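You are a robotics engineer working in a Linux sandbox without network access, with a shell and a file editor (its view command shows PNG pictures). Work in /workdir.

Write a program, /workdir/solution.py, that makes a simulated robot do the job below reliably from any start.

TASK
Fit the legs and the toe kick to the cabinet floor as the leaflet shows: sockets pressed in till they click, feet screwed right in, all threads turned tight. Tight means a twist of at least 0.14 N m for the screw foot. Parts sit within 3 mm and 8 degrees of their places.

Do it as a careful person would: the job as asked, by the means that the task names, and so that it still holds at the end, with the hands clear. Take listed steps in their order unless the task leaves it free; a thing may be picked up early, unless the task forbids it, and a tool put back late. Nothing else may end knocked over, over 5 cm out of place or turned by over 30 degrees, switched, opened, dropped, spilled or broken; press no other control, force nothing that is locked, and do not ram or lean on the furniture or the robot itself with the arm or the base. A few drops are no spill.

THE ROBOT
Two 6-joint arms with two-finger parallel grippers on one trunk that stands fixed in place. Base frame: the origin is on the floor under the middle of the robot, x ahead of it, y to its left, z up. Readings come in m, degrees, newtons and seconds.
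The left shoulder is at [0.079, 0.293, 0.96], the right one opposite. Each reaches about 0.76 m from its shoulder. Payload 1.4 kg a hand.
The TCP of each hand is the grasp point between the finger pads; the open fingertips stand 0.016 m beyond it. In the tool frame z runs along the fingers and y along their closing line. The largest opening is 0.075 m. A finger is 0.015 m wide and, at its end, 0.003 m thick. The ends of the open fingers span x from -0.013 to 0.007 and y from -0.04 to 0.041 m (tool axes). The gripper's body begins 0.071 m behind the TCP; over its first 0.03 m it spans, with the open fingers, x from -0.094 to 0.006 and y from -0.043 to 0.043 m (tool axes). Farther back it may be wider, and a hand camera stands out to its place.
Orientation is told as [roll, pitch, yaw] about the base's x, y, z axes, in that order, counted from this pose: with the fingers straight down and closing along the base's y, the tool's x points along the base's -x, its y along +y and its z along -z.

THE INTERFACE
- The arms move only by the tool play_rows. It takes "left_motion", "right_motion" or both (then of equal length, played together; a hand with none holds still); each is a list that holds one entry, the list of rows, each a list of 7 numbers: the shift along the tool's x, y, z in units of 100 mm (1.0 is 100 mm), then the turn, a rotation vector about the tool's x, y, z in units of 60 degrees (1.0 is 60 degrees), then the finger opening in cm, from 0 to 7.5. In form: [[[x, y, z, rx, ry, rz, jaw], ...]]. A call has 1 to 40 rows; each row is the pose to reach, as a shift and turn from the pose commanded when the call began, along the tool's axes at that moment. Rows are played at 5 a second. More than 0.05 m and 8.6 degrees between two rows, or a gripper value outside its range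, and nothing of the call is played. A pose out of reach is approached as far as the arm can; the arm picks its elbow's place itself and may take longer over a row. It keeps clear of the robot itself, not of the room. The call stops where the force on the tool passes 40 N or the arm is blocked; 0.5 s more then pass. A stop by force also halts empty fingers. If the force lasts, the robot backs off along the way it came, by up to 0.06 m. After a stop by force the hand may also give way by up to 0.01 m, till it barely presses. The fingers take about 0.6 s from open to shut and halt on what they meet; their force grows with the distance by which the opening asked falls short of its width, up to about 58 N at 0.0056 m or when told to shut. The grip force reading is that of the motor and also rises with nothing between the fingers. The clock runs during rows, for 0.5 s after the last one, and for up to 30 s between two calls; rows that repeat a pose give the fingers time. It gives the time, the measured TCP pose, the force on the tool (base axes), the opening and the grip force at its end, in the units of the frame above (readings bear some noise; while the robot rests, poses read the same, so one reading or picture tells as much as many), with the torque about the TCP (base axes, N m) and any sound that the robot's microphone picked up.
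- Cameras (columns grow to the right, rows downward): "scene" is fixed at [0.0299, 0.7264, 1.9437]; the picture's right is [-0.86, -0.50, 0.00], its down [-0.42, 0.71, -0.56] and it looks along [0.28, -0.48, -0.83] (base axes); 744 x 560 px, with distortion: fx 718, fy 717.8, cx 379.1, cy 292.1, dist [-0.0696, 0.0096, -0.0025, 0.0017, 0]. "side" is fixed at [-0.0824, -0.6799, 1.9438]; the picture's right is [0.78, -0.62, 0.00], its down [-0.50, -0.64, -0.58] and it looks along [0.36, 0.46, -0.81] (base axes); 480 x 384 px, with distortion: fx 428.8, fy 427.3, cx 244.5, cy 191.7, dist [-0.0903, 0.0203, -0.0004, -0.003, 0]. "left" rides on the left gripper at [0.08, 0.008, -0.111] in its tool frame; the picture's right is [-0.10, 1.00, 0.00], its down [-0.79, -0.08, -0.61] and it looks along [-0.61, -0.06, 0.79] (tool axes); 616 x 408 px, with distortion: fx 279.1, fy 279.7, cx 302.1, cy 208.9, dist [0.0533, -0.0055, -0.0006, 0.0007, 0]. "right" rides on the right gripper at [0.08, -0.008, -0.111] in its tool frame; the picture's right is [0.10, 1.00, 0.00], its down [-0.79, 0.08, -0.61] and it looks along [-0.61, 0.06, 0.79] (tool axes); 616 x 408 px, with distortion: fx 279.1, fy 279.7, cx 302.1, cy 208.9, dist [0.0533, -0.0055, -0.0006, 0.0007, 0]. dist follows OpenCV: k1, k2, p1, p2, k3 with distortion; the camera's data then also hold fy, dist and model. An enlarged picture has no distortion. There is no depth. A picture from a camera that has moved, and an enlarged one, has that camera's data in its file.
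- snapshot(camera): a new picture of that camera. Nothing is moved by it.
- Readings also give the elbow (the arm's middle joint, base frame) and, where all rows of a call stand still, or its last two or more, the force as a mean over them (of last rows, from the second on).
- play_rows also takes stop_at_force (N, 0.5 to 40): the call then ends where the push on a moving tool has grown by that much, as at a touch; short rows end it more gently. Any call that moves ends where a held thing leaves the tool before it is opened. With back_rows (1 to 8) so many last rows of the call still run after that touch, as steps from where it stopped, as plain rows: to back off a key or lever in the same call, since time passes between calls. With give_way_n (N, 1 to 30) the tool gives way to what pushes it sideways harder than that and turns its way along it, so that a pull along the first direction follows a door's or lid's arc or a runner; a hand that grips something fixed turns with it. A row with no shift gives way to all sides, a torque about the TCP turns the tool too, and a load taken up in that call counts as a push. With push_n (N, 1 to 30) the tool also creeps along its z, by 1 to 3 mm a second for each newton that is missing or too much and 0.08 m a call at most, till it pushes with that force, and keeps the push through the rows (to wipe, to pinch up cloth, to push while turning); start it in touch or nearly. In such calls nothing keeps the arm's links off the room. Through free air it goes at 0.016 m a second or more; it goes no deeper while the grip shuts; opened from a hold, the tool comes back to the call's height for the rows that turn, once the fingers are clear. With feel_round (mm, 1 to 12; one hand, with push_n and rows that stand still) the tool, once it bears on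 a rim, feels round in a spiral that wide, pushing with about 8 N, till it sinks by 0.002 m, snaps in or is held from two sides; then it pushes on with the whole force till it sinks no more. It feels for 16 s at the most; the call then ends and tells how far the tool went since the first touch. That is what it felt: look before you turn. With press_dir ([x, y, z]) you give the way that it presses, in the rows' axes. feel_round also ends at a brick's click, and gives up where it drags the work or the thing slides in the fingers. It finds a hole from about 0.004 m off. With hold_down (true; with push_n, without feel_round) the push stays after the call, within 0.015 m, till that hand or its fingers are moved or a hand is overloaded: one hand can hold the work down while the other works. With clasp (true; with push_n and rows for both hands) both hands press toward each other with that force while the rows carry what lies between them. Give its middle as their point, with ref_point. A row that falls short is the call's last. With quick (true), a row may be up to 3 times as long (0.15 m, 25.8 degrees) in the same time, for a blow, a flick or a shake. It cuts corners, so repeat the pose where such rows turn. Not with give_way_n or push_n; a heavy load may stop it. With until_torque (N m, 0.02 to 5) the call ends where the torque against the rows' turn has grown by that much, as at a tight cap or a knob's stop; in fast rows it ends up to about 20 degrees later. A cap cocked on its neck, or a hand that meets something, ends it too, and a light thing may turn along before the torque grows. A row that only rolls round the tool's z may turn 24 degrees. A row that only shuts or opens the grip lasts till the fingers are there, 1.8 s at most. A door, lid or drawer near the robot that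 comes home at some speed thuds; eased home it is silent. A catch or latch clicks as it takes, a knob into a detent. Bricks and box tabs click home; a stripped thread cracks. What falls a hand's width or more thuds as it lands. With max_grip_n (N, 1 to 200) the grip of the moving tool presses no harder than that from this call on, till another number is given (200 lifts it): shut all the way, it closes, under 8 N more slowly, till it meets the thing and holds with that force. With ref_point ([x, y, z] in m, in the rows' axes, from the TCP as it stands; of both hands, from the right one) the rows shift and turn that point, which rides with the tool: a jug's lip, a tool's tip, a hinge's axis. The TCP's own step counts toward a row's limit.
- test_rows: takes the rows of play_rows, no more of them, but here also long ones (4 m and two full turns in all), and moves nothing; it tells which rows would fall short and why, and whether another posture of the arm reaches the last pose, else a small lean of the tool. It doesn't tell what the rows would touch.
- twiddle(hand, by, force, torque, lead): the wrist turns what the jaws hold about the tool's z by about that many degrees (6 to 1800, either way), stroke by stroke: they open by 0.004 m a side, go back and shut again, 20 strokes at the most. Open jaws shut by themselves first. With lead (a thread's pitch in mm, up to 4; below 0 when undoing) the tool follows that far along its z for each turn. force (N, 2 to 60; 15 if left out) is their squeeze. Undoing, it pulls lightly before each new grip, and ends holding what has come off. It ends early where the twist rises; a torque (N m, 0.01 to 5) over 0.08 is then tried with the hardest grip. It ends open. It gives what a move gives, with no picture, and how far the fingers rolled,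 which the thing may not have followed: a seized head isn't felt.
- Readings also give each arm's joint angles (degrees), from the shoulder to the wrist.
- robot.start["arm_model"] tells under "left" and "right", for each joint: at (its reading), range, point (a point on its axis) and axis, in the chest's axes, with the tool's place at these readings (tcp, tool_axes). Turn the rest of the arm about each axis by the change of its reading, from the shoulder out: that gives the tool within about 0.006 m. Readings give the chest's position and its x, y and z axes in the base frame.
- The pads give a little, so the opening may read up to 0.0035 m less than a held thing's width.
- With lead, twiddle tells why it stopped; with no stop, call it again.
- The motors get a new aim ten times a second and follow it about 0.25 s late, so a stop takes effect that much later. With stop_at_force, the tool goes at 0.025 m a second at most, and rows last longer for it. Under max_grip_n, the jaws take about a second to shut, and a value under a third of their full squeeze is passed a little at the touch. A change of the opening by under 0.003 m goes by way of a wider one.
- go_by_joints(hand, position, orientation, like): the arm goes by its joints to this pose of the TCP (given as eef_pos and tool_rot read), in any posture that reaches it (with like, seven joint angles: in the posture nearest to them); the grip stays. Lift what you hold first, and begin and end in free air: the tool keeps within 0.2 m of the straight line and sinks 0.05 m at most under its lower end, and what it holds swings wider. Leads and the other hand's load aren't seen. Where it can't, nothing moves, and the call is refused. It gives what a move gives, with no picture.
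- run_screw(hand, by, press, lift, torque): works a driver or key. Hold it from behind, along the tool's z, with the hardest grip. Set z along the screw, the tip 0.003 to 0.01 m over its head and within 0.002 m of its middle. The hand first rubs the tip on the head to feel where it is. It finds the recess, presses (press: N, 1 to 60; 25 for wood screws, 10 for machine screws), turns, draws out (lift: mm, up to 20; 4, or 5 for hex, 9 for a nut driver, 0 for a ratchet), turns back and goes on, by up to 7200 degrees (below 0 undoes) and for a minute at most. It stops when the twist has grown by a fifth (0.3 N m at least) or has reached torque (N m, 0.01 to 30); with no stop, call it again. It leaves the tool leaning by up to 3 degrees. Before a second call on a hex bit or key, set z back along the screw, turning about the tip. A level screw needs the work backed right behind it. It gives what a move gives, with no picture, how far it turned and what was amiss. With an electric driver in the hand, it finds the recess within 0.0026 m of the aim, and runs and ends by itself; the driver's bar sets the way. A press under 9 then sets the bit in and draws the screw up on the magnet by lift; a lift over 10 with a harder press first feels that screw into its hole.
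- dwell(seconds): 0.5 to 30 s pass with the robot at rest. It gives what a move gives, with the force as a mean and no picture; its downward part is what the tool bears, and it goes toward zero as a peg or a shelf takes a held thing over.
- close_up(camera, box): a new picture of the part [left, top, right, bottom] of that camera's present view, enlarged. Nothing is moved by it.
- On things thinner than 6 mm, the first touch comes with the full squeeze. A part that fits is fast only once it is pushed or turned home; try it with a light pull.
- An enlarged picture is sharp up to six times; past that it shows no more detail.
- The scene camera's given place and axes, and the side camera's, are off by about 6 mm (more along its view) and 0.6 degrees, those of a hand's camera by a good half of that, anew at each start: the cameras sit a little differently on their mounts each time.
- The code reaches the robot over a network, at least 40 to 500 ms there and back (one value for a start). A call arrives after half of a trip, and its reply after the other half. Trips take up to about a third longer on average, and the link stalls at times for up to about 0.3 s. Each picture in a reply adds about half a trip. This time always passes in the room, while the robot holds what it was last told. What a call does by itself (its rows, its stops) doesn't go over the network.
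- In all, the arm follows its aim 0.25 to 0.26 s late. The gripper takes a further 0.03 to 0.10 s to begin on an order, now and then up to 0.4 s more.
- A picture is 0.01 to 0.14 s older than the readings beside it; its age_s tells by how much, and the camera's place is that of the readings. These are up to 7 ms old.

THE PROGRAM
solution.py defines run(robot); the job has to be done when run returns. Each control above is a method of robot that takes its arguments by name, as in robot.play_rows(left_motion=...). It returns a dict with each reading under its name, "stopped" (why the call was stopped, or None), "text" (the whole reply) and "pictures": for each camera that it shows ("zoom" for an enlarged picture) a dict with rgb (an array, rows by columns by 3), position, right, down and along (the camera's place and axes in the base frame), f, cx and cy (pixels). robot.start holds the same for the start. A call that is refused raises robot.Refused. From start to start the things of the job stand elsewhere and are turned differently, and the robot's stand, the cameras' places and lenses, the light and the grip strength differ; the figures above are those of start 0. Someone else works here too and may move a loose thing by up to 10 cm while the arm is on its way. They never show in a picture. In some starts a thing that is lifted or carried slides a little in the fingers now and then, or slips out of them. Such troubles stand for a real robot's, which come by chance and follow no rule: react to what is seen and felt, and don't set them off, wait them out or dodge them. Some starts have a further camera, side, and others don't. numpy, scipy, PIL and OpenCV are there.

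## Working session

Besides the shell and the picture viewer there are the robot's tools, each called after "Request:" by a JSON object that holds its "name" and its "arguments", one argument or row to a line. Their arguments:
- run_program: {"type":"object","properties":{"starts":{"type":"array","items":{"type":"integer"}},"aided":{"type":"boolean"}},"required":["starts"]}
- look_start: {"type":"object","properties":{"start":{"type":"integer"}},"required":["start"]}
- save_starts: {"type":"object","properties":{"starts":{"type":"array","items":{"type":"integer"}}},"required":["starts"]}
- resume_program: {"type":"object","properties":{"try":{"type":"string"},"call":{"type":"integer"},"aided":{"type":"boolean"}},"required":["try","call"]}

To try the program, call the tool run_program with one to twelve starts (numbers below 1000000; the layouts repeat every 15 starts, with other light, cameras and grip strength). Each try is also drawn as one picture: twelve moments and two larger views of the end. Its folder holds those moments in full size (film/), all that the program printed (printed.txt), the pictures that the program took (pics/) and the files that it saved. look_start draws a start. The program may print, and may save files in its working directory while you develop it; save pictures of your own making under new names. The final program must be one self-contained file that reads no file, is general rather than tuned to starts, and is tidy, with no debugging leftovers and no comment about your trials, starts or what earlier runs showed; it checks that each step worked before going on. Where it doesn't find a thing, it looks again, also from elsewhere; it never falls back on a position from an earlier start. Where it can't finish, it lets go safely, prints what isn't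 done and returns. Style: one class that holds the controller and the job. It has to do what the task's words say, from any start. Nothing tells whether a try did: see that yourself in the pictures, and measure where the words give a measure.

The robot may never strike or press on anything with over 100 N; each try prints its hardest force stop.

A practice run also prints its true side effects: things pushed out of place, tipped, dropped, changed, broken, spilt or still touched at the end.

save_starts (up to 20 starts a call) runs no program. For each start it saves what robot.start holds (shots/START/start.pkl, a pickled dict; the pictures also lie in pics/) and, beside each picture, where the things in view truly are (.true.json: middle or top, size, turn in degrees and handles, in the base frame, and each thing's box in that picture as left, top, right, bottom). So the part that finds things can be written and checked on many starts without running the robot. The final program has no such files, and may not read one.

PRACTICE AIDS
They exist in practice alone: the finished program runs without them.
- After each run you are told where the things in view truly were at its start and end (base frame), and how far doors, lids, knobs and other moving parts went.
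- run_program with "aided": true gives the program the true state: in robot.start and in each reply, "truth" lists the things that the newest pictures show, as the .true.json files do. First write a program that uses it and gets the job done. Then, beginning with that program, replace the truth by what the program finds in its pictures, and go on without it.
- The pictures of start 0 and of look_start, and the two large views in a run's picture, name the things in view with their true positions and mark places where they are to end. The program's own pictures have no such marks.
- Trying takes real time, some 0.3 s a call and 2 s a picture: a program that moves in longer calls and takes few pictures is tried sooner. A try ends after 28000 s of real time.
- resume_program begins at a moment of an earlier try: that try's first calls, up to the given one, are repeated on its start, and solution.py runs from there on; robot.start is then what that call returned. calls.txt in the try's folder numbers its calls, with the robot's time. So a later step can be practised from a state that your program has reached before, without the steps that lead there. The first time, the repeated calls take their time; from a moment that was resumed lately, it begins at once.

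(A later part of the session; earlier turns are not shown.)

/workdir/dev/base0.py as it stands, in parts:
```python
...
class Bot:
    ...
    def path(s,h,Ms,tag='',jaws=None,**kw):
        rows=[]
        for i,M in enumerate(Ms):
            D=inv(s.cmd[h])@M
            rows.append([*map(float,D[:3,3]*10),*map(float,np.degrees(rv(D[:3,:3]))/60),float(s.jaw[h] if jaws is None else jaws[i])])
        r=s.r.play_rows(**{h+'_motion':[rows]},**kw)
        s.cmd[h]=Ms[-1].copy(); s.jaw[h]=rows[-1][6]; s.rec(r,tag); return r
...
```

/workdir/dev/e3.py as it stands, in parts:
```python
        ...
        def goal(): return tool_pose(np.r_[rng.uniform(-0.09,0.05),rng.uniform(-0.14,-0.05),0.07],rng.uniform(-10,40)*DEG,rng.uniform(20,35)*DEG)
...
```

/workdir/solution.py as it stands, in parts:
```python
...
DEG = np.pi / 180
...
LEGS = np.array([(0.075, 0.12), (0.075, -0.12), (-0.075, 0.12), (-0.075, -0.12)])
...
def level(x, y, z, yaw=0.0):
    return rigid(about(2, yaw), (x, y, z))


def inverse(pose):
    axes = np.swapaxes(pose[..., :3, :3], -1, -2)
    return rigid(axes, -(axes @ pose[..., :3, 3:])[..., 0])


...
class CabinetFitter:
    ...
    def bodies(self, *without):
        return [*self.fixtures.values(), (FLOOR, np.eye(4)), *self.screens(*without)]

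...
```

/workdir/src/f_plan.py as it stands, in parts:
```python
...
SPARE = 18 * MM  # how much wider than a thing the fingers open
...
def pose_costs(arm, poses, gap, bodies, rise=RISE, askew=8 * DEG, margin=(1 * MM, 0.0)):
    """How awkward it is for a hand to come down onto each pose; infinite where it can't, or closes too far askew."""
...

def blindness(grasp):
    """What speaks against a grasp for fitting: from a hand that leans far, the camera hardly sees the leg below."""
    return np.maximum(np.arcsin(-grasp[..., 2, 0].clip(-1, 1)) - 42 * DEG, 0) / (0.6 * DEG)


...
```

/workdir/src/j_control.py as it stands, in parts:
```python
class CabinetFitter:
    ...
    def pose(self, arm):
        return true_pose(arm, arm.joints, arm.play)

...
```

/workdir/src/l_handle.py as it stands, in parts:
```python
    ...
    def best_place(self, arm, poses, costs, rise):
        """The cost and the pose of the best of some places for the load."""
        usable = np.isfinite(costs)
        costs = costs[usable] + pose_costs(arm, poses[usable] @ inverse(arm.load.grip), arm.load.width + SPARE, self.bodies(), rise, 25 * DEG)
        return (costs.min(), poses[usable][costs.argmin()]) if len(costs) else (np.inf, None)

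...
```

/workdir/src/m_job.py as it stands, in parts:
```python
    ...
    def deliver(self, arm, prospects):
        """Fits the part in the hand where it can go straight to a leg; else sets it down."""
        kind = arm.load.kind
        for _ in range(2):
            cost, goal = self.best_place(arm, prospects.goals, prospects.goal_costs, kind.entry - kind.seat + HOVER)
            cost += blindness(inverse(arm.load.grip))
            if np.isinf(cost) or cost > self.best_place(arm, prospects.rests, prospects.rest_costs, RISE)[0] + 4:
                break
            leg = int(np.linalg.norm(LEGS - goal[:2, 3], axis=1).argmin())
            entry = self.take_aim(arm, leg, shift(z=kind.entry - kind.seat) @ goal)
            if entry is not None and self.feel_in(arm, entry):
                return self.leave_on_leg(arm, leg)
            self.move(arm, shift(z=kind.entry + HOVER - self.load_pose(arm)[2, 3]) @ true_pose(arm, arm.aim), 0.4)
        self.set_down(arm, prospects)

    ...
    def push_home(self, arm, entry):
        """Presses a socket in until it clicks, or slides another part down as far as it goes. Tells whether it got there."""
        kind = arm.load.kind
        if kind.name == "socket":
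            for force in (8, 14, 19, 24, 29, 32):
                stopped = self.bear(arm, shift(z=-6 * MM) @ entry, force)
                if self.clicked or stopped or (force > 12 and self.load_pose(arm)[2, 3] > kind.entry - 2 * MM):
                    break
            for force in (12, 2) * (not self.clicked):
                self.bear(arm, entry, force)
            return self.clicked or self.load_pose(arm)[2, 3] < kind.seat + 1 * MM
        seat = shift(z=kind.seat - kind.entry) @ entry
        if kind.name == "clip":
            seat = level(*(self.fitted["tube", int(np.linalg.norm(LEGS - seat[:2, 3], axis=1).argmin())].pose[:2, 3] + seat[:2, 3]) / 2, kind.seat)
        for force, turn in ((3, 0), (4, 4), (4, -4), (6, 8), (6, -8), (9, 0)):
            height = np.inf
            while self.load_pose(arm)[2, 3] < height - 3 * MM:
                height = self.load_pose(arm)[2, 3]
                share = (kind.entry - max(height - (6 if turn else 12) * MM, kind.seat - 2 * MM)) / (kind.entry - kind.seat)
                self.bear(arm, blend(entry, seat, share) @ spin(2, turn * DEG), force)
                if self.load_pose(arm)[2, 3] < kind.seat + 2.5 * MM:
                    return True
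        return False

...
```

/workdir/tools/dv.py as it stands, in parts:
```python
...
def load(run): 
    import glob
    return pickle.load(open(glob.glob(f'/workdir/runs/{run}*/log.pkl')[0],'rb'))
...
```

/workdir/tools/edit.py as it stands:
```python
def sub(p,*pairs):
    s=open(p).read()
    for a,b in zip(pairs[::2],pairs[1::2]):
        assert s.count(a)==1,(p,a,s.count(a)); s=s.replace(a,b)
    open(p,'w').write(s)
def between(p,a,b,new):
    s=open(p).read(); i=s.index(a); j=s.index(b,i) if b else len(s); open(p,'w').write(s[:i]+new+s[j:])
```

```bash
cd /workdir; python3 - <<'EOF'
import sys; sys.path.insert(0,'tools')
from edit import *
sub('src/l_handle.py', '''        costs = costs[usable] + pose_costs(arm, poses[usable] @ inverse(arm.load.grip), arm.load.width + SPARE, self.bodies(), rise, 25 * DEG)
''', '''        hands = poses[usable] @ inverse(arm.load.grip)
        costs = costs[usable] + pose_costs(arm, hands, arm.load.width + SPARE, self.bodies(), rise, 25 * DEG)
''')
sub('src/m_job.py', '''            seat = level(*(self.fitted["tube", int(np.linalg.norm(LEGS - seat[:2, 3], axis=1).argmin())].pose[:2, 3] + seat[:2, 3]) / 2, kind.seat)
''', '''            seat = level(*(self.fitted["tube", nearest_leg(seat)].pose[:2, 3] + seat[:2, 3]) / 2, kind.seat)
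''', '''leg = int(np.linalg.norm(LEGS - goal[:2, 3], axis=1).argmin())''', '''leg = nearest_leg(goal)''')
sub('src/f_plan.py', '''def blindness(grasp):''', '''def nearest_leg(pose):
    return int(np.linalg.norm(LEGS - pose[:2, 3], axis=1).argmin())


def blindness(grasp):''')
EOF
./build.sh; export OMP_NUM_THREADS=1 OPENBLAS_NUM_THREADS=1; timeout 200 python3 tools/mock.py 1 own | cut -c1-100; cp solution.py old/solution_029.py; cp -r src old/src_029; sed -n 36,281p src/j_control.py
```

```text
  75 cpu 2 Lsocket(-113,253)p0
  100 cpu 2 leg0 p0
  114 cpu 2 Rsocket(-120,-239)p5
  140 cpu 2 leg1 p5
  148 cpu 3 Rsocket(-130,-334)p5
  173 cpu 3 leg3 p5
  186 cpu 3 Lsocket(-121,339)p5
  211 cpu 3 leg2 p5
  219 cpu 5 Ltube(-17,444)p20
  246 cpu 5 leg0 p20
  255 cpu 6 Ltube(134,233)p40
  280 cpu 7 leg1 p40
  290 cpu 8 Ltube(176,293)p20
  317 cpu 8 leg3 p20
  328 cpu 9 Ltube(-70,437)p20
  355 cpu 9 leg2 p20
  372 cpu 11 Rclip(218,-366)p10
  399 cpu 11 leg3 p10
  415 cpu 11 Rclip(303,-435)p50
  444 cpu 12 leg2 p50
  461 cpu 14 Rfoot(33,-436)p0
  487 cpu 14 leg1 p0
  491 cpu 14 screwR 180 p0
  578 cpu 16 Rfoot(206,-269)p25
  605 cpu 17 leg0 p25
  609 cpu 17 screwL 180 p5
  711 cpu 19 Rfoot(-49,-434)p0
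  736 cpu 19 leg3 p0
  740 cpu 19 screwR 180 p0
  827 cpu 21 Rfoot(-8,-233)p5
  854 cpu 21 leg2 p5
  858 cpu 22 screwL 180 p0
  960 cpu 22 Rtoe kick(229,2)p33
  995 cpu 24 Ltoe kick(-134,-0)p0
The legs and the toe kick are fitted.
== 1 sim 1023 cpu 23 calls 386 pics 96 

    def read_pose(self, hand):
        axes = Rotation.from_euler("xyz", self.reading[f"{hand}_tool_rot"], degrees=True).as_matrix()
        return rigid(axes @ FINGERS_DOWN, self.reading[f"{hand}_eef_pos"])

    def note_joints(self, arm, joints):
        arm.play = np.clip(arm.play + (joints - arm.joints) / (0.15 * DEG), -1, 1)
        arm.joints = joints

    def call(self, control, **arguments):
        """Calls a control that moves; tells why it stopped or fell short, or None."""
        self.reading = getattr(self.robot, control)(**arguments)
        self.clicked |= "snap" in str(self.reading.get("heard"))
        for arm in self.arms:
            self.note_joints(arm, backward(arm.links, self.read_pose(arm.name))[0])
        return self.reading["stopped"] or next((key for key in self.reading if "out of reach" in key), None)

    def pose(self, arm):
        return true_pose(arm, arm.joints, arm.play)

    def load_pose(self, arm):
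        return self.pose(arm) @ arm.load.grip

    def slab(self):
        arm = max(self.arms, key=lambda one: len(one.sightings))
        return SLAB, true_stand(arm, arm.errors) @ rigid(place=-hand_offset(arm.errors))

    def width(self, arm):
        return self.reading[f"{arm.name}_finger_gap"]

    def row_lengths(self, arm, path):
        """The steps of a path of joint angles as shares of what one row may take."""
        poses = forward(arm.links, path)
        steps = to_twist(inverse(poses[:-1]) @ poses[1:])
        return np.max([np.linalg.norm(steps[:, :3], axis=1) / (45 * MM), np.linalg.norm(steps[:, 3:], axis=1) / (7.8 * DEG),
                       np.abs(np.diff(path, axis=0)).max(1) / (12 * DEG)], 0)

    def play(self, arm, path, **options):
        """Plays a path of joint angles, one row each, in as few calls as may be. Tells why it stopped, or None."""
        corners = np.vstack([arm.sent, np.clip(path + arm.trail, *(arm.links.limits + (0.3 * DEG, -0.3 * DEG)).T)])
        parts = np.ceil(self.row_lengths(arm, corners) / (2.9 if options.get("quick") else 1.04) + 1e-6).astype(int)
        orders = np.vstack([np.linspace(a, b, count + 1)[1:] for a, b, count in zip(corners, corners[1:], parts)])
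        for part in np.split(orders, range(40, len(orders), 40)):
            twists = to_twist(inverse(forward(arm.links, arm.sent)) @ forward(arm.links, part))
            rows = np.c_[twists[:, :3] * 10, twists[:, 3:] / (60 * DEG), np.full(len(part), arm.gap * 100)]
            start = arm.sent
            for joints in part:
                moved = np.abs(joints - start) > 1.5 * DEG
                arm.play, start = np.where(moved, np.sign(joints - start), arm.play), np.where(moved, joints, start)
            arm.joints = np.where(start == arm.sent, arm.joints, start - arm.play * DEG)
            stopped = self.call("play_rows", **{f"{arm.name}_motion": [rows.round(6).tolist()]}, **options)
            arm.aim, arm.sent = part[-1] - arm.trail, part[-1]
            if stopped:
                arm.aim, arm.sent, arm.trail = arm.joints, arm.joints, np.zeros(6)
                return stopped
        return None

    def follow(self, arm, path, **options):
        """Plays a path that nothing should stop, and comes to rest."""
        stopped = self.play(arm, np.vstack([path, path[-1]]), **options)
        if stopped:
            raise RuntimeError(f"the {arm.name} arm was stopped: {stopped}")

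    def rows_along(self, arm, corners, speed=1.0):
        """Joint angles, a row apart, along straight lines in joint space through the corners."""
        fine = through(corners, DEG)
        cost = np.r_[0, np.cumsum(self.row_lengths(arm, fine) / speed + 1e-9)]
        pace = np.ones(int(np.ceil(cost[-1])) + (cost[-1] > 1))
        pace[[0, -1]] = 0.5
        marks = np.cumsum(pace) / pace.sum() * cost[-1]
        return np.stack([np.interp(marks, cost, column) for column in fine.T], 1)

    def move(self, arm, pose, speed=0.6):
        """Takes the TCP along a straight line to a pose, as far as that lies within reach."""
        start = true_pose(arm, arm.aim)
        line, room = joints_for(arm, blend(start, pose, np.linspace(0, 1, 2 + int(apart(start, pose) / (5 * MM)))))
        within = np.logical_and.accumulate(room > min(room[0], 0) - 2 * DEG)
        self.follow(arm, self.rows_along(arm, [arm.aim, *line[within]], speed))

    def travel(self, arm, joints, blind=False):
        """Takes an arm round everything to some joint angles; blind, also round things that aren't known yet."""
        for other in self.arms:
            if other is not arm and not np.array_equal(joints, arm.park):
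                self.park(other, blind)
        balls = hand_balls(arm, self.width(arm) if arm.load else max(self.width(arm), arm.gap))
        balls = np.vstack([balls, load_balls(arm.load)]) if arm.load else balls
        bodies = self.bodies() + [(BENCH, shift(z=0.1))] * blind + [self.slab()] * bool(arm.load)
        route = find_route(arm, arm.aim, joints, balls, bodies)
        if route is None:
            raise RuntimeError(f"there is no clear way for the {arm.name} arm")
        arm.trail = self.leaning(arm, UP * (KICK_WEIGHT if arm.load and arm.load.kind.large else 0), self.pose(arm)[:3, 3])
        self.follow(arm, np.vstack([self.rows_along(arm, stretch, 0.8 if arm.load else 1.0) for stretch in route]))

    def choose_parks(self, middle):
        """Picks for each arm a posture beside the robot in which it hides little of the bench from the fixed cameras."""
        points = lattice((-200, 300), (-500, 500), (30, 30), 50)[:, :3]
        weights = np.where((np.abs(points[:, :2]) < 0.21).all(1), 4, 1) / len(points)
        for arm in self.arms:
            parks = [np.array([np.sign(arm.links.base[1]) * swivel, -12, 112, 70, 0, 0]) * DEG for swivel in (62, 85, 110, 135)]
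            costs = [sum(weights @ hidden(points + middle, camera[:3, 3], shape.solids, pose) for camera in self.stands.values())
                     for shape, pose in (robot_shape(arm, joints) for joints in parks)]
            arm.park = parks[np.argmin(costs + 0.03 * np.arange(4) + self.random.uniform(0, 0.1 * self.setbacks, 4))]

    def parked(self, arm):
        return np.abs(arm.aim - arm.park).max() < 3 * DEG

    def park(self, arm, blind=False):
        if not self.parked(arm):
            self.travel(arm, arm.park, blind)

    def renew_order(self, arm):
        """Orders the present aim outright: rows count from the last order, which a stop leaves uncertain."""
        pose = forward(arm.links, arm.aim)
        angles = Rotation.from_matrix(pose[:3, :3] @ FINGERS_DOWN).as_euler("xyz", degrees=True)
        self.call("go_by_joints", hand=arm.name, position=pose[:3, 3].tolist(), orientation=angles.tolist(),
                  like=list(self.reading[f"{arm.name}_joint angles"]))
        arm.sent, arm.trail = arm.aim, np.zeros(6)

    def trim(self, arm, share=1.0):
        """Takes up how far the joints stand from their aim in free air, for the next orders."""
        arm.trail = arm.trail + share * (arm.aim - arm.joints)

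    def settle(self, arm, within, tries=2):
        """Works off the joints' friction until the TCP stands where it is aimed. Tells how far off it stays."""
        for _ in range(tries):
            if apart(self.pose(arm), true_pose(arm, arm.aim)) > within:
                self.trim(arm, 0.8)
                self.play(arm, arm.aim[None])
        return apart(self.pose(arm), true_pose(arm, arm.aim))

    def leaning(self, arm, force, point, torque=(0.0, 0.0, 0.0)):
        """How far the joints' aim has to lie ahead of them so that the hand bears on a point with this force."""
        lever = point - self.pose(arm)[:3, 3]
        load = np.r_[force @ arm.stand[:3, :3], (torque + np.cross(lever, force)) @ arm.stand[:3, :3]]
        return load @ jacobian(arm.links, arm.joints) / STIFFNESS

    def set_gap(self, arm, gap, **options):
        arm.gap = min(gap, OPEN)
        self.play(arm, (arm.sent - arm.trail)[None], **options)

    # --------------------------------------------------------------------------------------------- cameras

    def camera_pose(self, name):
        if name in self.stands:
            return self.stands[name]
        arm = self.arms[HANDS.index(name)]
        return self.pose(arm) @ arm.mount @ from_twist(arm.errors[MOUNT])

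    def photo(self, name, points=None, margin=0.15):
        """A picture with the best known pose of its camera; enlarged about the points where some are given."""
        lens = self.lenses[name]
        if points is None:
            picture = self.robot.snapshot(camera=name)["pictures"][name]
        else:
            pixels = np.clip(project(lens, points, self.camera_pose(name)), 0, lens.size - 1)
            share = np.clip(((pixels.max(0) - pixels.min(0)) / lens.size).max() * (1 + 2 * margin), 1 / 6, 1)
            half = lens.size * share / 2
            middle = np.clip((pixels.max(0) + pixels.min(0)) / 2, half, lens.size - half)
            window = [int(round(value)) for value in (*(middle - half), *(middle + half))]
            picture = self.robot.close_up(camera=name, box=window)["pictures"]["zoom"]
        view = make_view(picture)
        view.name = name
        if name in HANDS:
            arm = self.arms[HANDS.index(name)]
            self.note_joints(arm, backward(arm.links, view.pose @ inverse(arm.mount))[0])
        view.pose, view.screens = self.camera_pose(name), self.camera_screens(name)
        return view

    def camera_screens(self, name):
        """What stands in a camera's way, other than the things of the job."""
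        screens = [self.fixtures["leaflet"]] if "leaflet" in self.fixtures else []
        for arm in self.arms:
            screens += [robot_shape(arm, arm.joints, arm.name != name), *gripper_screens(self.pose(arm), self.width(arm))]
        return screens

    def spot_floor(self, views):
        """The pose of the floor by the pattern of its holes in some views of one fixed camera, or None."""
        spots = np.vstack([on_plane(view.pose, rays(view, dark_spots(view, view.focal[0] * 9 * MM)), FLOOR_TOP) for view in views])
        return match_pattern(spots[np.hypot(spots[:, 0], spots[:, 1]) < 0.9])

    def sight_floor(self, name, guess):
        """Measures a fixed camera's pose by the holes of a floor that lies about at a guess; None if too few show."""
        view = self.photo(name, carry(guess, HOLES), 0.3)
        floor = self.spot_floor([view])
        floor = floor if floor is not None and apart(floor, guess) < 60 * MM else guess
        width = view.focal[0] * 8 * MM / apart(view.pose, floor)
        fit = pose_from_holes(view, dark_spots(view, width), inverse(floor) @ view.pose, np.r_[[12 * MM] * 3, [1 * DEG] * 3], 2 * width)
        return SimpleNamespace(floor=floor, **vars(fit)) if fit and fit.count >= 6 else None

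    def find_floor(self):
        """Finds the cabinet floor by its holes in the fixed cameras, and refers all cameras and arms to it."""
        tiles = [carry(shift(0.25, y), TILE) for y in (-0.3, 0.0, 0.3)]
        for areas, name in itertools.product(([None], tiles), self.stands):
            guess = self.spot_floor([self.photo(name, area, 0) for area in areas])
            fits = {other: self.sight_floor(other, guess) for other in self.stands if guess is not None}
            fits = {other: fit for other, fit in fits.items() if fit}
            if any(fit.count > len(HOLES) / 2 + 2 for fit in fits.values()):
                floors = [fit.floor for fit in fits.values()]
                self.stands, self.framed = {other: fit.pose for other, fit in fits.items()}, True
                for arm in self.arms:
                    arm.stand = inverse(blend(floors[0], floors[-1], 0.5)) @ arm.stand
                return
        raise RuntimeError("the cabinet floor wasn't found")

    def learn(self, arm, fit):
        """Adds a measured pose of the hand's camera to what is known of the arm's errors."""
        slack = np.diag(np.r_[[0.35 * MM] * 3, [0.07 * DEG] * 3] ** 2)
        weight = np.linalg.cholesky(np.linalg.inv(fit.covariance + slack)).T
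        arm.sightings.append((arm.joints, arm.play, inverse(fit.pose), weight))
        joints, play, seen, weights = (np.array(column) for column in zip(*arm.sightings))

        def misses(scaled):
            errors = scaled * ERROR_SPREAD
            cameras = true_pose(arm, joints, play, errors) @ arm.mount @ from_twist(errors[MOUNT])
            return np.r_[(weights @ to_twist(seen @ cameras)[..., None]).ravel(), scaled]

        arm.errors = least_squares(misses, arm.errors / ERROR_SPREAD, loss="soft_l1", f_scale=2.0, max_nfev=12).x * ERROR_SPREAD

    def sight_holes(self, arm):
        """Measures the pose of a hand's camera by the floor's holes, if it sees enough of them."""
        view = self.photo(arm.name)
        spots = dark_spots(view, view.focal[0] * 8 * MM / max(view.pose[2, 3] - FLOOR_TOP, 0.1))
        fit = None
        if len(arm.sightings) > 2:
            fit = pose_from_holes(view, spots, view.pose, np.r_[[5 * MM] * 3, [1 * DEG] * 3], view.focal[0] * 1.5 * DEG)
        if (fit is None or fit.count < 8) and len(spots) >= 8:
            fit = search_holes(view, spots, self.pose(arm))
        if fit and fit.count >= 6:
            self.learn(arm, fit)

    def calibrate(self, arm):
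        """Learns an arm's errors from looks at the floor in different postures; more of them where some fail."""
        base, arm.sightings, arm.errors = carry(arm.stand, [arm.links.base])[0], [], np.zeros_like(ERROR_SPREAD)
        for number, (turn, pitch, back, height) in enumerate(CALIBRATION):
            if number >= 7 and len(arm.sightings) >= 6:
                break
            yaw = np.arctan2(-base[1], -base[0]) + turn * DEG
            place = np.array([-back * np.cos(yaw), -back * np.sin(yaw), height])
            steps = np.arange(-0.15, 0.25, 0.01)
            poses = tool_pose(place + np.outer(steps, np.r_[unit(base[:2] - place[:2]), 0]), yaw, pitch * DEG)
            costs = pose_costs(arm, poses, OPEN, [(LEAFLET_ROOM, shift(x=-20 * MM) @ self.fixtures["leaflet"][1])], 0)
            if np.isfinite(costs).any():
                try:
                    self.travel(arm, joints_for(arm, poses[(costs + 25 * np.abs(steps)).argmin()])[0], blind=True)
                except RuntimeError:
                    self.renew_order(arm)
```

Request:
{"name": "run_program", "arguments": {
  "starts": [135,136,138,139,141,142,143,144,146,147,148,149]
}}

```text
start 135: the program ran to its end; ended at 1452 s after 973 calls; force stops 0; side effects: none; picture: runs/029_start135/film.png
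truly, at the start (base frame, m): leg tube middle [0.417, 0.432, 0.785], turned -178.0 degrees; leg tube middle [0.335, 0.312, 0.785], turned 158.0 degrees; leg tube middle [0.5, 0.156, 0.775], turned 9.0 degrees; leg tube middle [0.65, 0.239, 0.785], turned -56.0 degrees; toe kick clip middle [0.569, -0.467, 0.749], turned 17.0 degrees; toe kick clip middle [0.766, -0.366, 0.749], turned -111.0 degrees; toe kick middle [0.638, -0.019, 0.796], turned -87.0 degrees; leg socket middle [0.329, -0.257, 0.758], turned -100.0 degrees; screw foot middle [0.422, -0.265, 0.767], turned -83.0 degrees; leg socket middle [0.335, 0.223, 0.758], turned -62.0 degrees; screw foot middle [0.629, -0.268, 0.761], turned -59.0 degrees; leg socket middle [0.327, -0.362, 0.758], turned -79.0 degrees; screw foot middle [0.433, -0.447, 0.761], turned -29.0 degrees; leg socket middle [0.32, 0.435, 0.758], turned 139.0 degrees; screw foot middle [0.322, -0.464, 0.761], turned 142.0 degrees; holder block middle [0.475, 0.29, 0.752], turned -90.0 degrees
truly, at the end (base frame, m): leg tube middle [0.373, -0.14, 0.81], turned 90.0 degrees; leg tube middle [0.522, 0.1, 0.811], turned 89.0 degrees; leg tube middle [0.373, 0.1, 0.811], turned 180.0 degrees; leg tube middle [0.522, -0.14, 0.81], turned -91.0 degrees; toe kick clip middle [0.365, -0.14, 0.795], turned -90.0 degrees; toe kick clip middle [0.365, 0.1, 0.795], turned -90.0 degrees; toe kick middle [0.332, -0.021, 0.808], turned -90.0 degrees; leg socket middle [0.523, -0.14, 0.767], turned -90.0 degrees; screw foot middle [0.522, 0.1, 0.857], turned -39.0 degrees; leg socket middle [0.373, 0.1, 0.768], turned 0.0 degrees; screw foot middle [0.373, 0.1, 0.857], turned -28.0 degrees; leg socket middle [0.373, -0.14, 0.767], turned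 -90.0 degrees; screw foot middle [0.373, -0.14, 0.857], turned 17.0 degrees; leg socket middle [0.523, 0.1, 0.768], turned 90.0 degrees; screw foot middle [0.522, -0.14, 0.857], turned -173.0 degrees; blue lead middle [0.359, 0.58, 0.743]
The legs and the toe kick are fitted.

start 136: the program ran to its end; ended at 1092 s after 680 calls; force stops 0; side effects: none; picture: runs/029_start136/film.png
truly, at the start (base frame, m): leg tube middle [0.381, 0.374, 0.785], turned -93.0 degrees; leg tube middle [0.327, 0.367, 0.785], turned 7.0 degrees; leg tube middle [0.574, 0.223, 0.785], turned 175.0 degrees; leg tube middle [0.532, 0.164, 0.785], turned -171.0 degrees; toe kick clip middle [0.704, -0.497, 0.749], turned 161.0 degrees; toe kick clip middle [0.616, -0.445, 0.749], turned -1.0 degrees; toe kick middle [0.622, -0.067, 0.796], turned -91.0 degrees; leg socket middle [0.278, -0.308, 0.758], turned -94.0 degrees; screw foot middle [0.389, -0.302, 0.767], turned -92.0 degrees; leg socket middle [0.285, 0.183, 0.758], turned 7.0 degrees; screw foot middle [0.43, -0.503, 0.761], turned -1.0 degrees; leg socket middle [0.268, -0.403, 0.758], turned 86.0 degrees; screw foot middle [0.603, -0.338, 0.761], turned 154.0 degrees; leg socket middle [0.277, 0.269, 0.758], turned -78.0 degrees; screw foot middle [0.348, -0.503, 0.761], turned 42.0 degrees; holder block middle [0.425, 0.24, 0.752], turned -90.0 degrees
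truly, at the end (base frame, m): leg tube middle [0.323, 0.05, 0.81], turned 180.0 degrees; leg tube middle [0.323, -0.19, 0.81], turned -90.0 degrees; leg tube middle [0.473, -0.19, 0.81], turned 89.0 degrees; leg tube middle [0.473, 0.05, 0.81], turned 179.0 degrees; toe kick clip middle [0.315, 0.05, 0.795], turned -90.0 degrees; toe kick clip middle [0.315, -0.19, 0.795], turned -90.0 degrees; toe kick middle [0.282, -0.07, 0.808], turned -90.0 degrees; leg socket middle [0.473, -0.19, 0.767], turned -90.0 degrees; screw foot middle [0.323, 0.05, 0.857], turned -33.0 degrees; leg socket middle [0.323, 0.05, 0.767], turned 0.0 degrees; screw foot middle [0.473, -0.19, 0.857], turned 43.0 degrees; leg socket middle [0.323, -0.19, 0.767], turned 90.0 degrees; screw foot middle [0.473, 0.05, 0.857], turned -162.0 degrees; leg socket middle [0.473, 0.05, 0.767], turned -90.0 degrees; screw foot middle [0.323, -0.19, 0.857], turned 102.0 degrees; blue lead middle [0.308, 0.53, 0.743]
The legs and the toe kick are fitted.

start 138: the program ran to its end; ended at 1155 s after 682 calls; force stops 0; side effects: none; picture: runs/029_start138/film.png
truly, at the start (base frame, m): leg tube middle [0.688, 0.192, 0.757], turned -117.0 degrees; leg tube middle [0.663, 0.142, 0.785], turned 146.0 degrees; leg tube middle [0.516, 0.421, 0.785], turned -70.0 degrees; leg tube middle [0.565, 0.246, 0.757], turned 120.0 degrees; toe kick clip middle [0.583, -0.291, 0.749], turned -165.0 degrees; toe kick clip middle [0.615, -0.394, 0.749], turned 148.0 degrees; toe kick middle [0.579, -0.02, 0.796], turned -90.0 degrees; leg socket middle [0.304, -0.248, 0.758], turned 86.0 degrees; screw foot middle [0.398, -0.264, 0.767], turned -85.0 degrees; leg socket middle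 [0.255, 0.25, 0.758], turned 41.0 degrees; screw foot middle [0.246, -0.452, 0.761], turned 72.0 degrees; leg socket middle [0.3, -0.329, 0.758], turned -124.0 degrees; screw foot middle [0.488, -0.256, 0.767], turned -85.0 degrees; leg socket middle [0.389, 0.412, 0.758], turned 126.0 degrees; screw foot middle [0.467, -0.454, 0.761], turned 0.0 degrees; holder block middle [0.433, 0.262, 0.752], turned -87.0 degrees
truly, at the end (base frame, m): leg tube middle [0.323, 0.1, 0.811], turned 180.0 degrees; leg tube middle [0.473, -0.14, 0.81], turned 89.0 degrees; leg tube middle [0.473, 0.1, 0.81], turned -91.0 degrees; leg tube middle [0.323, -0.14, 0.81], turned -1.0 degrees; toe kick clip middle [0.315, 0.1, 0.795], turned -89.0 degrees; toe kick clip middle [0.315, -0.141, 0.795], turned -90.0 degrees; toe kick middle [0.282, -0.021, 0.808], turned -90.0 degrees; leg socket middle [0.473, -0.14, 0.767], turned 180.0 degrees; screw foot middle [0.323, -0.14, 0.857], turned -70.0 degrees; leg socket middle [0.473, 0.1, 0.767], turned 0.0 degrees; screw foot middle [0.473, 0.1, 0.857], turned -155.0 degrees; leg socket middle [0.323, 0.1, 0.768], turned 0.0 degrees; screw foot middle [0.323, 0.1, 0.857], turned -26.0 degrees; leg socket middle [0.323, -0.14, 0.767], turned 0.0 degrees; screw foot middle [0.473, -0.14, 0.857], turned 45.0 degrees; blue lead middle [0.309, 0.58, 0.743]
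The legs and the toe kick are fitted.

start 139: the program ran to its end; ended at 1260 s after 735 calls; force stops 0; side effects: none; picture: runs/029_start139/film.png
truly, at the start (base frame, m): leg tube middle [0.441, 0.36, 0.785], turned 9.0 degrees; leg tube middle [0.716, 0.162, 0.785], turned 109.0 degrees; leg tube middle [0.447, 0.419, 0.785], turned -121.0 degrees; leg tube middle [0.528, 0.142, 0.785], turned 176.0 degrees; toe kick clip middle [0.747, -0.292, 0.749], turned -91.0 degrees; toe kick clip middle [0.529, -0.516, 0.749], turned 88.0 degrees; toe kick middle [0.679, -0.07, 0.796], turned -90.0 degrees; leg socket middle [0.362, -0.318, 0.758], turned 90.0 degrees; screw foot middle [0.413, -0.398, 0.76], turned -91.0 degrees; leg socket middle [0.357, 0.168, 0.758], turned -116.0 degrees; screw foot middle [0.686, -0.377, 0.761], turned -28.0 degrees; leg socket middle [0.404, -0.513, 0.758], turned 151.0 degrees; screw foot middle [0.622, -0.526, 0.761], turned -90.0 degrees; leg socket middle [0.356, 0.267, 0.758], turned -176.0 degrees; screw foot middle [0.352, -0.401, 0.761], turned -168.0 degrees; holder block middle [0.525, 0.24, 0.752], turned -90.0 degrees
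truly, at the end (base frame, m): leg tube middle [0.423, -0.19, 0.81], turned 0.0 degrees; leg tube middle [0.573, -0.19, 0.81], turned 88.0 degrees; leg tube middle [0.423, 0.05, 0.811], turned 180.0 degrees; leg tube middle [0.573, 0.05, 0.81], turned 180.0 degrees; toe kick clip middle [0.415, 0.05, 0.795], turned -90.0 degrees; toe kick clip middle [0.415, -0.19, 0.795], turned -90.0 degrees; toe kick middle [0.381, -0.07, 0.808], turned -90.0 degrees; leg socket middle [0.423, -0.19, 0.767], turned 90.0 degrees; screw foot middle [0.423, 0.05, 0.857], turned 97.0 degrees; leg socket middle [0.573, 0.05, 0.767], turned -90.0 degrees; screw foot middle [0.573, 0.05, 0.857], turned 2.0 degrees; leg socket middle [0.573, -0.19, 0.767], turned 180.0 degrees; screw foot middle [0.423, -0.19, 0.857], turned -44.0 degrees; leg socket middle [0.423, 0.05, 0.768], turned 180.0 degrees; screw foot middle [0.573, -0.19, 0.857], turned -126.0 degrees; holder block middle [0.525, -0.38, 0.752], turned -90.0 degrees
Setback: the clip isn't seen on its leg.
The legs and the toe kick are fitted.

start 141: the program ran to its end; ended at 1293 s after 667 calls; force stops 0; side effects: none; picture: runs/029_start141/film.png
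truly, at the start (base frame, m): leg tube middle [0.339, 0.527, 0.785], turned 160.0 degrees; leg tube middle [0.664, 0.224, 0.785], turned -120.0 degrees; leg tube middle [0.547, 0.482, 0.757], turned 156.0 degrees; leg tube middle [0.467, 0.283, 0.791], turned -99.0 degrees; toe kick clip middle [0.559, -0.203, 0.749], turned 76.0 degrees; toe kick clip middle [0.684, -0.349, 0.749], turned 109.0 degrees; toe kick middle [0.579, 0.03, 0.796], turned -90.0 degrees; leg socket middle [0.263, -0.319, 0.758], turned -127.0 degrees; screw foot middle [0.658, -0.189, 0.761], turned 137.0 degrees; leg socket middle [0.269, 0.282, 0.758], turned -178.0 degrees; screw foot middle [0.573, -0.305, 0.761], turned 22.0 degrees; leg socket middle [0.26, -0.404, 0.758], turned -168.0 degrees; screw foot middle [0.657, 0.007, 0.761], turned -50.0 degrees; leg socket middle [0.268, 0.432, 0.758], turned -80.0 degrees; screw foot middle [0.485, -0.423, 0.761], turned 87.0 degrees; holder block middle [0.43, 0.334, 0.752], turned -99.0 degrees
truly, at the end (base frame, m): leg tube middle [0.473, 0.15, 0.81], turned 88.0 degrees; leg tube middle [0.323, -0.09, 0.81], turned 180.0 degrees; leg tube middle [0.324, 0.15, 0.811], turned 90.0 degrees; leg tube middle [0.473, -0.09, 0.81], turned 179.0 degrees; toe kick clip middle [0.315, -0.09, 0.795], turned -90.0 degrees; toe kick clip middle [0.316, 0.15, 0.795], turned -90.0 degrees; toe kick middle [0.282, 0.03, 0.808], turned -90.0 degrees; leg socket middle [0.473, -0.09, 0.767], turned 0.0 degrees; screw foot middle [0.324, 0.15, 0.857], turned -177.0 degrees; leg socket middle [0.473, 0.15, 0.767], turned 90.0 degrees; screw foot middle [0.473, 0.15, 0.857], turned 64.0 degrees; leg socket middle [0.323, -0.09, 0.767], turned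 -90.0 degrees; screw foot middle [0.323, -0.09, 0.857], turned -83.0 degrees; leg socket middle [0.323, 0.15, 0.768], turned 180.0 degrees; screw foot middle [0.473, -0.09, 0.857], turned 131.0 degrees; blue lead middle [0.309, 0.63, 0.743]
The legs and the toe kick are fitted.

start 142: the program ran to its end; ended at 1405 s after 812 calls; force stops 0; side effects: none; picture: runs/029_start142/film.png
truly, at the start (base frame, m): leg tube middle [0.685, -0.07, 0.785], turned 36.0 degrees; leg tube middle [0.672, -0.255, 0.785], turned 32.0 degrees; leg tube middle [0.797, -0.215, 0.785], turned 32.0 degrees; leg tube middle [0.502, -0.583, 0.785], turned -59.0 degrees; toe kick clip middle [0.221, -0.837, 0.749], turned 150.0 degrees; toe kick clip middle [0.387, -0.816, 0.749], turned -46.0 degrees; toe kick middle [0.468, -0.487, 0.796], turned -136.0 degrees; leg socket middle [0.061, -0.481, 0.758], turned -138.0 degrees; screw foot middle [0.138, -0.541, 0.767], turned -135.0 degrees; leg socket middle [0.42, -0.11, 0.758], turned -81.0 degrees; screw foot middle [0.209, -0.689, 0.759], turned 85.0 degrees; leg socket middle [-0.007, -0.556, 0.758], turned 106.0 degrees; screw foot middle [0.387, -0.666, 0.761], turned 21.0 degrees; leg socket middle [0.494, -0.034, 0.758], turned -34.0 degrees; screw foot middle [0.281, -0.64, 0.761], turned -21.0 degrees; holder block middle [0.138, -0.605, 0.752], turned -135.0 degrees
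truly, at the end (base frame, m): leg tube middle [0.432, -0.182, 0.811], turned 45.0 degrees; leg tube middle [0.54, -0.287, 0.811], turned 45.0 degrees; leg tube middle [0.263, -0.353, 0.811], turned 45.0 degrees; leg tube middle [0.369, -0.458, 0.81], turned -45.0 degrees; toe kick clip middle [0.427, -0.176, 0.796], turned -135.0 degrees; toe kick clip middle [0.257, -0.347, 0.795], turned -136.0 degrees; toe kick middle [0.319, -0.237, 0.808], turned -135.0 degrees; leg socket middle [0.263, -0.352, 0.768], turned 45.0 degrees; screw foot middle [0.263, -0.353, 0.857], turned -76.0 degrees; leg socket middle [0.539, -0.288, 0.768], turned -45.0 degrees; screw foot middle [0.433, -0.181, 0.858], turned 149.0 degrees; leg socket middle [0.432, -0.182, 0.768], turned -135.0 degrees; screw foot middle [0.369, -0.458, 0.857], turned 36.0 degrees; leg socket middle [0.369, -0.458, 0.767], turned -135.0 degrees; screw foot middle [0.541, -0.286, 0.858], turned 84.0 degrees; holder block middle [0.138, -0.605, 0.752], turned -135.0 degrees
The legs and the toe kick are fitted.

start 143: the program ran to its end; ended at 1242 s after 778 calls; force stops 0; side effects: none; picture: runs/029_start143/film.png
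truly, at the start (base frame, m): leg tube middle [0.485, 0.517, 0.785], turned -68.0 degrees; leg tube middle [0.304, 0.512, 0.785], turned 38.0 degrees; leg tube middle [0.666, 0.34, 0.785], turned 170.0 degrees; leg tube middle [0.421, 0.533, 0.785], turned 103.0 degrees; toe kick clip middle [0.709, -0.015, 0.749], turned 179.0 degrees; toe kick clip middle [0.702, -0.199, 0.749], turned -177.0 degrees; toe kick middle [0.631, 0.078, 0.796], turned -94.0 degrees; leg socket middle [0.313, -0.192, 0.758], turned 38.0 degrees; screw foot middle [0.572, -0.353, 0.761], turned 37.0 degrees; leg socket middle [0.32, 0.331, 0.758], turned -113.0 degrees; screw foot middle [0.435, -0.25, 0.767], turned -95.0 degrees; leg socket middle [0.314, -0.299, 0.758], turned -171.0 degrees; screw foot middle [0.588, -0.228, 0.759], turned -125.0 degrees; leg socket middle [0.312, 0.427, 0.758], turned -82.0 degrees; screw foot middle [0.434, -0.357, 0.761], turned 178.0 degrees; holder block middle [0.475, 0.39, 0.752], turned -90.0 degrees
truly, at the end (base frame, m): leg tube middle [0.521, -0.041, 0.811], turned -91.0 degrees; leg tube middle [0.523, 0.199, 0.811], turned 0.0 degrees; leg tube middle [0.373, 0.2, 0.81], turned 90.0 degrees; leg tube middle [0.371, -0.041, 0.811], turned 0.0 degrees; toe kick clip middle [0.365, 0.2, 0.795], turned -90.0 degrees; toe kick clip middle [0.363, -0.04, 0.795], turned -91.0 degrees; toe kick middle [0.331, 0.081, 0.808], turned -90.0 degrees; leg socket middle [0.522, -0.041, 0.768], turned 0.0 degrees; screw foot middle [0.521, -0.041, 0.857], turned 51.0 degrees; leg socket middle [0.373, 0.2, 0.767], turned -90.0 degrees; screw foot middle [0.373, 0.2, 0.857], turned -50.0 degrees; leg socket middle [0.371, -0.04, 0.768], turned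 180.0 degrees; screw foot middle [0.523, 0.199, 0.857], turned 140.0 degrees; leg socket middle [0.523, 0.199, 0.768], turned -90.0 degrees; screw foot middle [0.371, -0.041, 0.857], turned -136.0 degrees; blue lead middle [0.359, 0.68, 0.743]
Setback: the socket isn't where it was seen.
The legs and the toe kick are fitted.

start 144: the program ran to its end; ended at 1264 s after 736 calls; force stops 0; side effects: none; picture: runs/029_start144/film.png
truly, at the start (base frame, m): leg tube middle [0.277, 0.327, 0.785], turned -105.0 degrees; leg tube middle [0.444, 0.191, 0.791], turned -89.0 degrees; leg tube middle [0.325, 0.264, 0.785], turned 69.0 degrees; leg tube middle [0.567, 0.357, 0.785], turned -14.0 degrees; toe kick clip middle [0.722, -0.235, 0.749], turned -171.0 degrees; toe kick clip middle [0.382, -0.511, 0.749], turned -54.0 degrees; toe kick middle [0.645, -0.109, 0.796], turned -88.0 degrees; leg socket middle [0.285, -0.293, 0.758], turned 91.0 degrees; screw foot middle [0.368, -0.314, 0.761], turned -155.0 degrees; leg socket middle [0.346, 0.171, 0.758], turned -106.0 degrees; screw foot middle [0.632, -0.376, 0.761], turned -3.0 degrees; leg socket middle [0.315, -0.419, 0.758], turned -100.0 degrees; screw foot middle [0.491, -0.515, 0.761], turned 180.0 degrees; leg socket middle [0.409, 0.39, 0.758], turned -23.0 degrees; screw foot middle [0.764, -0.487, 0.761], turned 107.0 degrees; holder block middle [0.489, 0.236, 0.752], turned -89.0 degrees
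truly, at the end (base frame, m): leg tube middle [0.373, -0.19, 0.81], turned -90.0 degrees; leg tube middle [0.523, -0.19, 0.811], turned -90.0 degrees; leg tube middle [0.374, 0.05, 0.81], turned 0.0 degrees; leg tube middle [0.523, 0.05, 0.81], turned -91.0 degrees; toe kick clip middle [0.366, 0.05, 0.795], turned -89.0 degrees; toe kick clip middle [0.365, -0.19, 0.795], turned -90.0 degrees; toe kick middle [0.332, -0.071, 0.808], turned -90.0 degrees; leg socket middle [0.373, -0.19, 0.767], turned 90.0 degrees; screw foot middle [0.523, -0.19, 0.857], turned -139.0 degrees; leg socket middle [0.523, 0.05, 0.767], turned -90.0 degrees; screw foot middle [0.374, 0.05, 0.857], turned 56.0 degrees; leg socket middle [0.523, -0.19, 0.768], turned -90.0 degrees; screw foot middle [0.523, 0.05, 0.857], turned -120.0 degrees; leg socket middle [0.373, 0.05, 0.767], turned 0.0 degrees; screw foot middle [0.373, -0.19, 0.857], turned 137.0 degrees; blue lead middle [0.359, 0.53, 0.743]
The legs and the toe kick are fitted.

start 146: the program ran to its end; ended at 1061 s after 647 calls; force stops 0; side effects: none; picture: runs/029_start146/film.png
truly, at the start (base frame, m): leg tube middle [0.291, 0.298, 0.785], turned -147.0 degrees; leg tube middle [0.653, 0.213, 0.785], turned -20.0 degrees; leg tube middle [0.446, 0.439, 0.785], turned 160.0 degrees; leg tube middle [0.582, 0.247, 0.785], turned -141.0 degrees; toe kick clip middle [0.661, -0.108, 0.749], turned -68.0 degrees; toe kick clip middle [0.61, -0.455, 0.749], turned 152.0 degrees; toe kick middle [0.578, -0.018, 0.796], turned -88.0 degrees; leg socket middle [0.272, -0.254, 0.758], turned -69.0 degrees; screw foot middle [0.324, -0.478, 0.761], turned 52.0 degrees; leg socket middle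 [0.275, 0.222, 0.758], turned -68.0 degrees; screw foot middle [0.71, -0.37, 0.761], turned 105.0 degrees; leg socket middle [0.267, -0.344, 0.758], turned 100.0 degrees; screw foot middle [0.214, -0.462, 0.761], turned -102.0 degrees; leg socket middle [0.292, 0.378, 0.758], turned 53.0 degrees; screw foot middle [0.578, -0.32, 0.761], turned -175.0 degrees; holder block middle [0.425, -0.33, 0.752], turned -90.0 degrees
truly, at the end (base frame, m): leg tube middle [0.323, -0.14, 0.81], turned 180.0 degrees; leg tube middle [0.323, 0.1, 0.811], turned -90.0 degrees; leg tube middle [0.472, -0.14, 0.81], turned 90.0 degrees; leg tube middle [0.473, 0.1, 0.811], turned 180.0 degrees; toe kick clip middle [0.315, 0.1, 0.795], turned -90.0 degrees; toe kick clip middle [0.315, -0.14, 0.795], turned -90.0 degrees; toe kick middle [0.281, -0.02, 0.808], turned -90.0 degrees; leg socket middle [0.472, -0.14, 0.767], turned 0.0 degrees; screw foot middle [0.472, -0.14, 0.857], turned 111.0 degrees; leg socket middle [0.323, 0.1, 0.768], turned 0.0 degrees; screw foot middle [0.323, 0.1, 0.857], turned 164.0 degrees; leg socket middle [0.322, -0.14, 0.767], turned 90.0 degrees; screw foot middle [0.323, -0.14, 0.857], turned -42.0 degrees; leg socket middle [0.473, 0.1, 0.768], turned -90.0 degrees; screw foot middle [0.473, 0.1, 0.857], turned -130.0 degrees; holder block middle [0.425, -0.33, 0.752], turned -90.0 degrees
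The legs and the toe kick are fitted.

start 147: the program ran to its end; ended at 1086 s after 716 calls; force stops 0; side effects: none; picture: runs/029_start147/film.png
truly, at the start (base frame, m): leg tube middle [0.393, 0.347, 0.785], turned 83.0 degrees; leg tube middle [0.579, 0.334, 0.785], turned 157.0 degrees; leg tube middle [0.686, 0.128, 0.785], turned 17.0 degrees; leg tube middle [0.737, 0.21, 0.785], turned 7.0 degrees; toe kick clip middle [0.653, -0.451, 0.749], turned -6.0 degrees; toe kick clip middle [0.637, -0.547, 0.749], turned -59.0 degrees; toe kick middle [0.702, -0.192, 0.796], turned -107.0 degrees; leg socket middle [0.385, -0.349, 0.758], turned -101.0 degrees; screw foot middle [0.741, -0.514, 0.761], turned 45.0 degrees; leg socket middle [0.391, 0.168, 0.758], turned -41.0 degrees; screw foot middle [0.473, -0.36, 0.767], turned 17.0 degrees; leg socket middle [0.363, -0.462, 0.758], turned -95.0 degrees; screw foot middle [0.564, -0.355, 0.767], turned -86.0 degrees; leg socket middle [0.381, 0.259, 0.758], turned 51.0 degrees; screw foot middle [0.42, -0.557, 0.761], turned 113.0 degrees; holder block middle [0.525, 0.19, 0.752], turned -90.0 degrees
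truly, at the end (base frame, m): leg tube middle [0.423, 0.0, 0.811], turned 0.0 degrees; leg tube middle [0.574, 0.0, 0.811], turned 90.0 degrees; leg tube middle [0.573, -0.24, 0.811], turned 0.0 degrees; leg tube middle [0.423, -0.24, 0.81], turned -90.0 degrees; toe kick clip middle [0.416, 0.0, 0.795], turned -90.0 degrees; toe kick clip middle [0.415, -0.24, 0.795], turned -90.0 degrees; toe kick middle [0.381, -0.12, 0.808], turned -90.0 degrees; leg socket middle [0.573, -0.24, 0.768], turned -90.0 degrees; screw foot middle [0.423, 0.0, 0.857], turned 88.0 degrees; leg socket middle [0.573, 0.0, 0.768], turned -90.0 degrees; screw foot middle [0.423, -0.24, 0.857], turned 32.0 degrees; leg socket middle [0.423, -0.24, 0.767], turned -90.0 degrees; screw foot middle [0.574, 0.0, 0.857], turned -55.0 degrees; leg socket middle [0.423, 0.0, 0.768], turned 90.0 degrees; screw foot middle [0.573, -0.24, 0.857], turned 157.0 degrees; blue plug middle [0.512, 0.414, 0.747], turned -90.0 degrees
The legs and the toe kick are fitted.

start 148: the program ran to its end; ended at 1139 s after 676 calls; force stops 0; side effects: none; picture: runs/029_start148/film.png
truly, at the start (base frame, m): leg tube middle [0.514, 0.388, 0.785], turned -121.0 degrees; leg tube middle [0.554, 0.221, 0.785], turned 66.0 degrees; leg tube middle [0.661, 0.299, 0.785], turned -172.0 degrees; leg tube middle [0.424, 0.152, 0.775], turned -180.0 degrees; toe kick clip middle [0.653, -0.074, 0.749], turned 74.0 degrees; toe kick clip middle [0.649, -0.239, 0.749], turned 84.0 degrees; toe kick middle [0.579, -0.02, 0.796], turned -90.0 degrees; leg socket middle [0.289, -0.277, 0.758], turned 150.0 degrees; screw foot middle [0.388, -0.475, 0.761], turned -20.0 degrees; leg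 socket middle [0.247, 0.235, 0.758], turned -74.0 degrees; screw foot middle [0.312, -0.473, 0.761], turned 2.0 degrees; leg socket middle [0.287, -0.383, 0.758], turned 16.0 degrees; screw foot middle [0.654, 0.026, 0.761], turned -88.0 degrees; leg socket middle [0.367, 0.441, 0.758], turned 23.0 degrees; screw foot middle [0.653, -0.345, 0.761], turned 26.0 degrees; holder block middle [0.393, 0.295, 0.752], turned -90.0 degrees
truly, at the end (base frame, m): leg tube middle [0.474, 0.101, 0.811], turned 180.0 degrees; leg tube middle [0.473, -0.14, 0.81], turned -1.0 degrees; leg tube middle [0.324, -0.14, 0.81], turned 90.0 degrees; leg tube middle [0.323, 0.1, 0.81], turned 89.0 degrees; toe kick clip middle [0.316, -0.14, 0.795], turned -90.0 degrees; toe kick clip middle [0.315, 0.1, 0.795], turned -90.0 degrees; toe kick middle [0.282, -0.02, 0.808], turned -90.0 degrees; leg socket middle [0.323, 0.1, 0.767], turned -90.0 degrees; screw foot middle [0.474, 0.101, 0.857], turned 54.0 degrees; leg socket middle [0.323, -0.14, 0.767], turned -90.0 degrees; screw foot middle [0.473, -0.14, 0.857], turned 61.0 degrees; leg socket middle [0.473, -0.14, 0.767], turned 90.0 degrees; screw foot middle [0.323, 0.1, 0.857], turned -89.0 degrees; leg socket middle [0.473, 0.1, 0.768], turned -90.0 degrees; screw foot middle [0.324, -0.14, 0.857], turned 57.0 degrees; blue lead middle [0.309, 0.58, 0.743]
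The legs and the toe kick are fitted.

start 149: the program ran to its end; ended at 1138 s after 636 calls; force stops 0; side effects: none; picture: runs/029_start149/film.png
truly, at the start (base frame, m): leg tube middle [0.426, 0.436, 0.785], turned -102.0 degrees; leg tube middle [0.716, 0.262, 0.785], turned -163.0 degrees; leg tube middle [0.319, 0.451, 0.785], turned 83.0 degrees; leg tube middle [0.508, 0.446, 0.785], turned 126.0 degrees; toe kick clip middle [0.679, -0.335, 0.749], turned -107.0 degrees; toe kick clip middle [0.637, -0.446, 0.749], turned -146.0 degrees; toe kick middle [0.645, 0.053, 0.796], turned -97.0 degrees; leg socket middle [0.322, -0.347, 0.758], turned -104.0 degrees; screw foot middle [0.732, -0.444, 0.761], turned -164.0 degrees; leg socket middle [0.301, 0.22, 0.758], turned -178.0 degrees; screw foot middle [0.371, -0.463, 0.761], turned -61.0 degrees; leg socket middle [0.286, -0.439, 0.758], turned 80.0 degrees; screw foot middle [0.685, -0.214, 0.761], turned -45.0 degrees; leg socket middle [0.332, 0.303, 0.758], turned -35.0 degrees; screw foot middle [0.461, -0.468, 0.761], turned -167.0 degrees; holder block middle [0.475, -0.33, 0.752], turned -90.0 degrees
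truly, at the end (base frame, m): leg tube middle [0.373, -0.14, 0.81], turned -180.0 degrees; leg tube middle [0.523, -0.14, 0.81], turned 178.0 degrees; leg tube middle [0.373, 0.1, 0.81], turned 0.0 degrees; leg tube middle [0.523, 0.1, 0.81], turned 90.0 degrees; toe kick clip middle [0.365, -0.14, 0.795], turned -90.0 degrees; toe kick clip middle [0.365, 0.1, 0.795], turned -90.0 degrees; toe kick middle [0.331, -0.02, 0.808], turned -90.0 degrees; leg socket middle [0.523, -0.14, 0.767], turned 0.0 degrees; screw foot middle [0.373, 0.1, 0.857], turned -104.0 degrees; leg socket middle [0.523, 0.1, 0.767], turned -180.0 degrees; screw foot middle [0.523, -0.14, 0.857], turned -17.0 degrees; leg socket middle [0.373, -0.14, 0.767], turned 90.0 degrees; screw foot middle [0.523, 0.1, 0.857], turned 0.0 degrees; leg socket middle [0.373, 0.1, 0.767], turned 0.0 degrees; screw foot middle [0.373, -0.14, 0.857], turned -107.0 degrees; blue lead middle [0.359, 0.58, 0.743]
The legs and the toe kick are fitted.
```

```bash
cd /workdir; ls runs/029_start135 runs/029_start135/film; head -5 runs/029_start135/calls.txt | cut -c1-250; awk '{print $0}' runs/029_start135/calls.txt | wc -l; grep -ci "thud\|crack" runs/029_start*/calls.txt
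```

```text
runs/029_start135:
calls.txt
film
film.png
pics
printed.txt
solution.py

runs/029_start135/film:
00_0s.png
01_32s.png
02_113s.png
03_154s.png
04_219s.png
05_344s.png
06_496s.png
07_757s.png
08_886s.png
09_1034s.png
10_1271s.png
11_1452s.png
1 4.0 s play_rows
2 4.8 s go_by_joints
3 7.4 s play_rows
4 8.2 s go_by_joints
5 8.3 s snapshot
973
runs/029_start135/calls.txt:0
runs/029_start136/calls.txt:0
runs/029_start138/calls.txt:0
runs/029_start139/calls.txt:0
runs/029_start141/calls.txt:0
runs/029_start142/calls.txt:0
runs/029_start143/calls.txt:0
runs/029_start144/calls.txt:0
runs/029_start146/calls.txt:0
runs/029_start147/calls.txt:0
runs/029_start148/calls.txt:0
runs/029_start149/calls.txt:0
```

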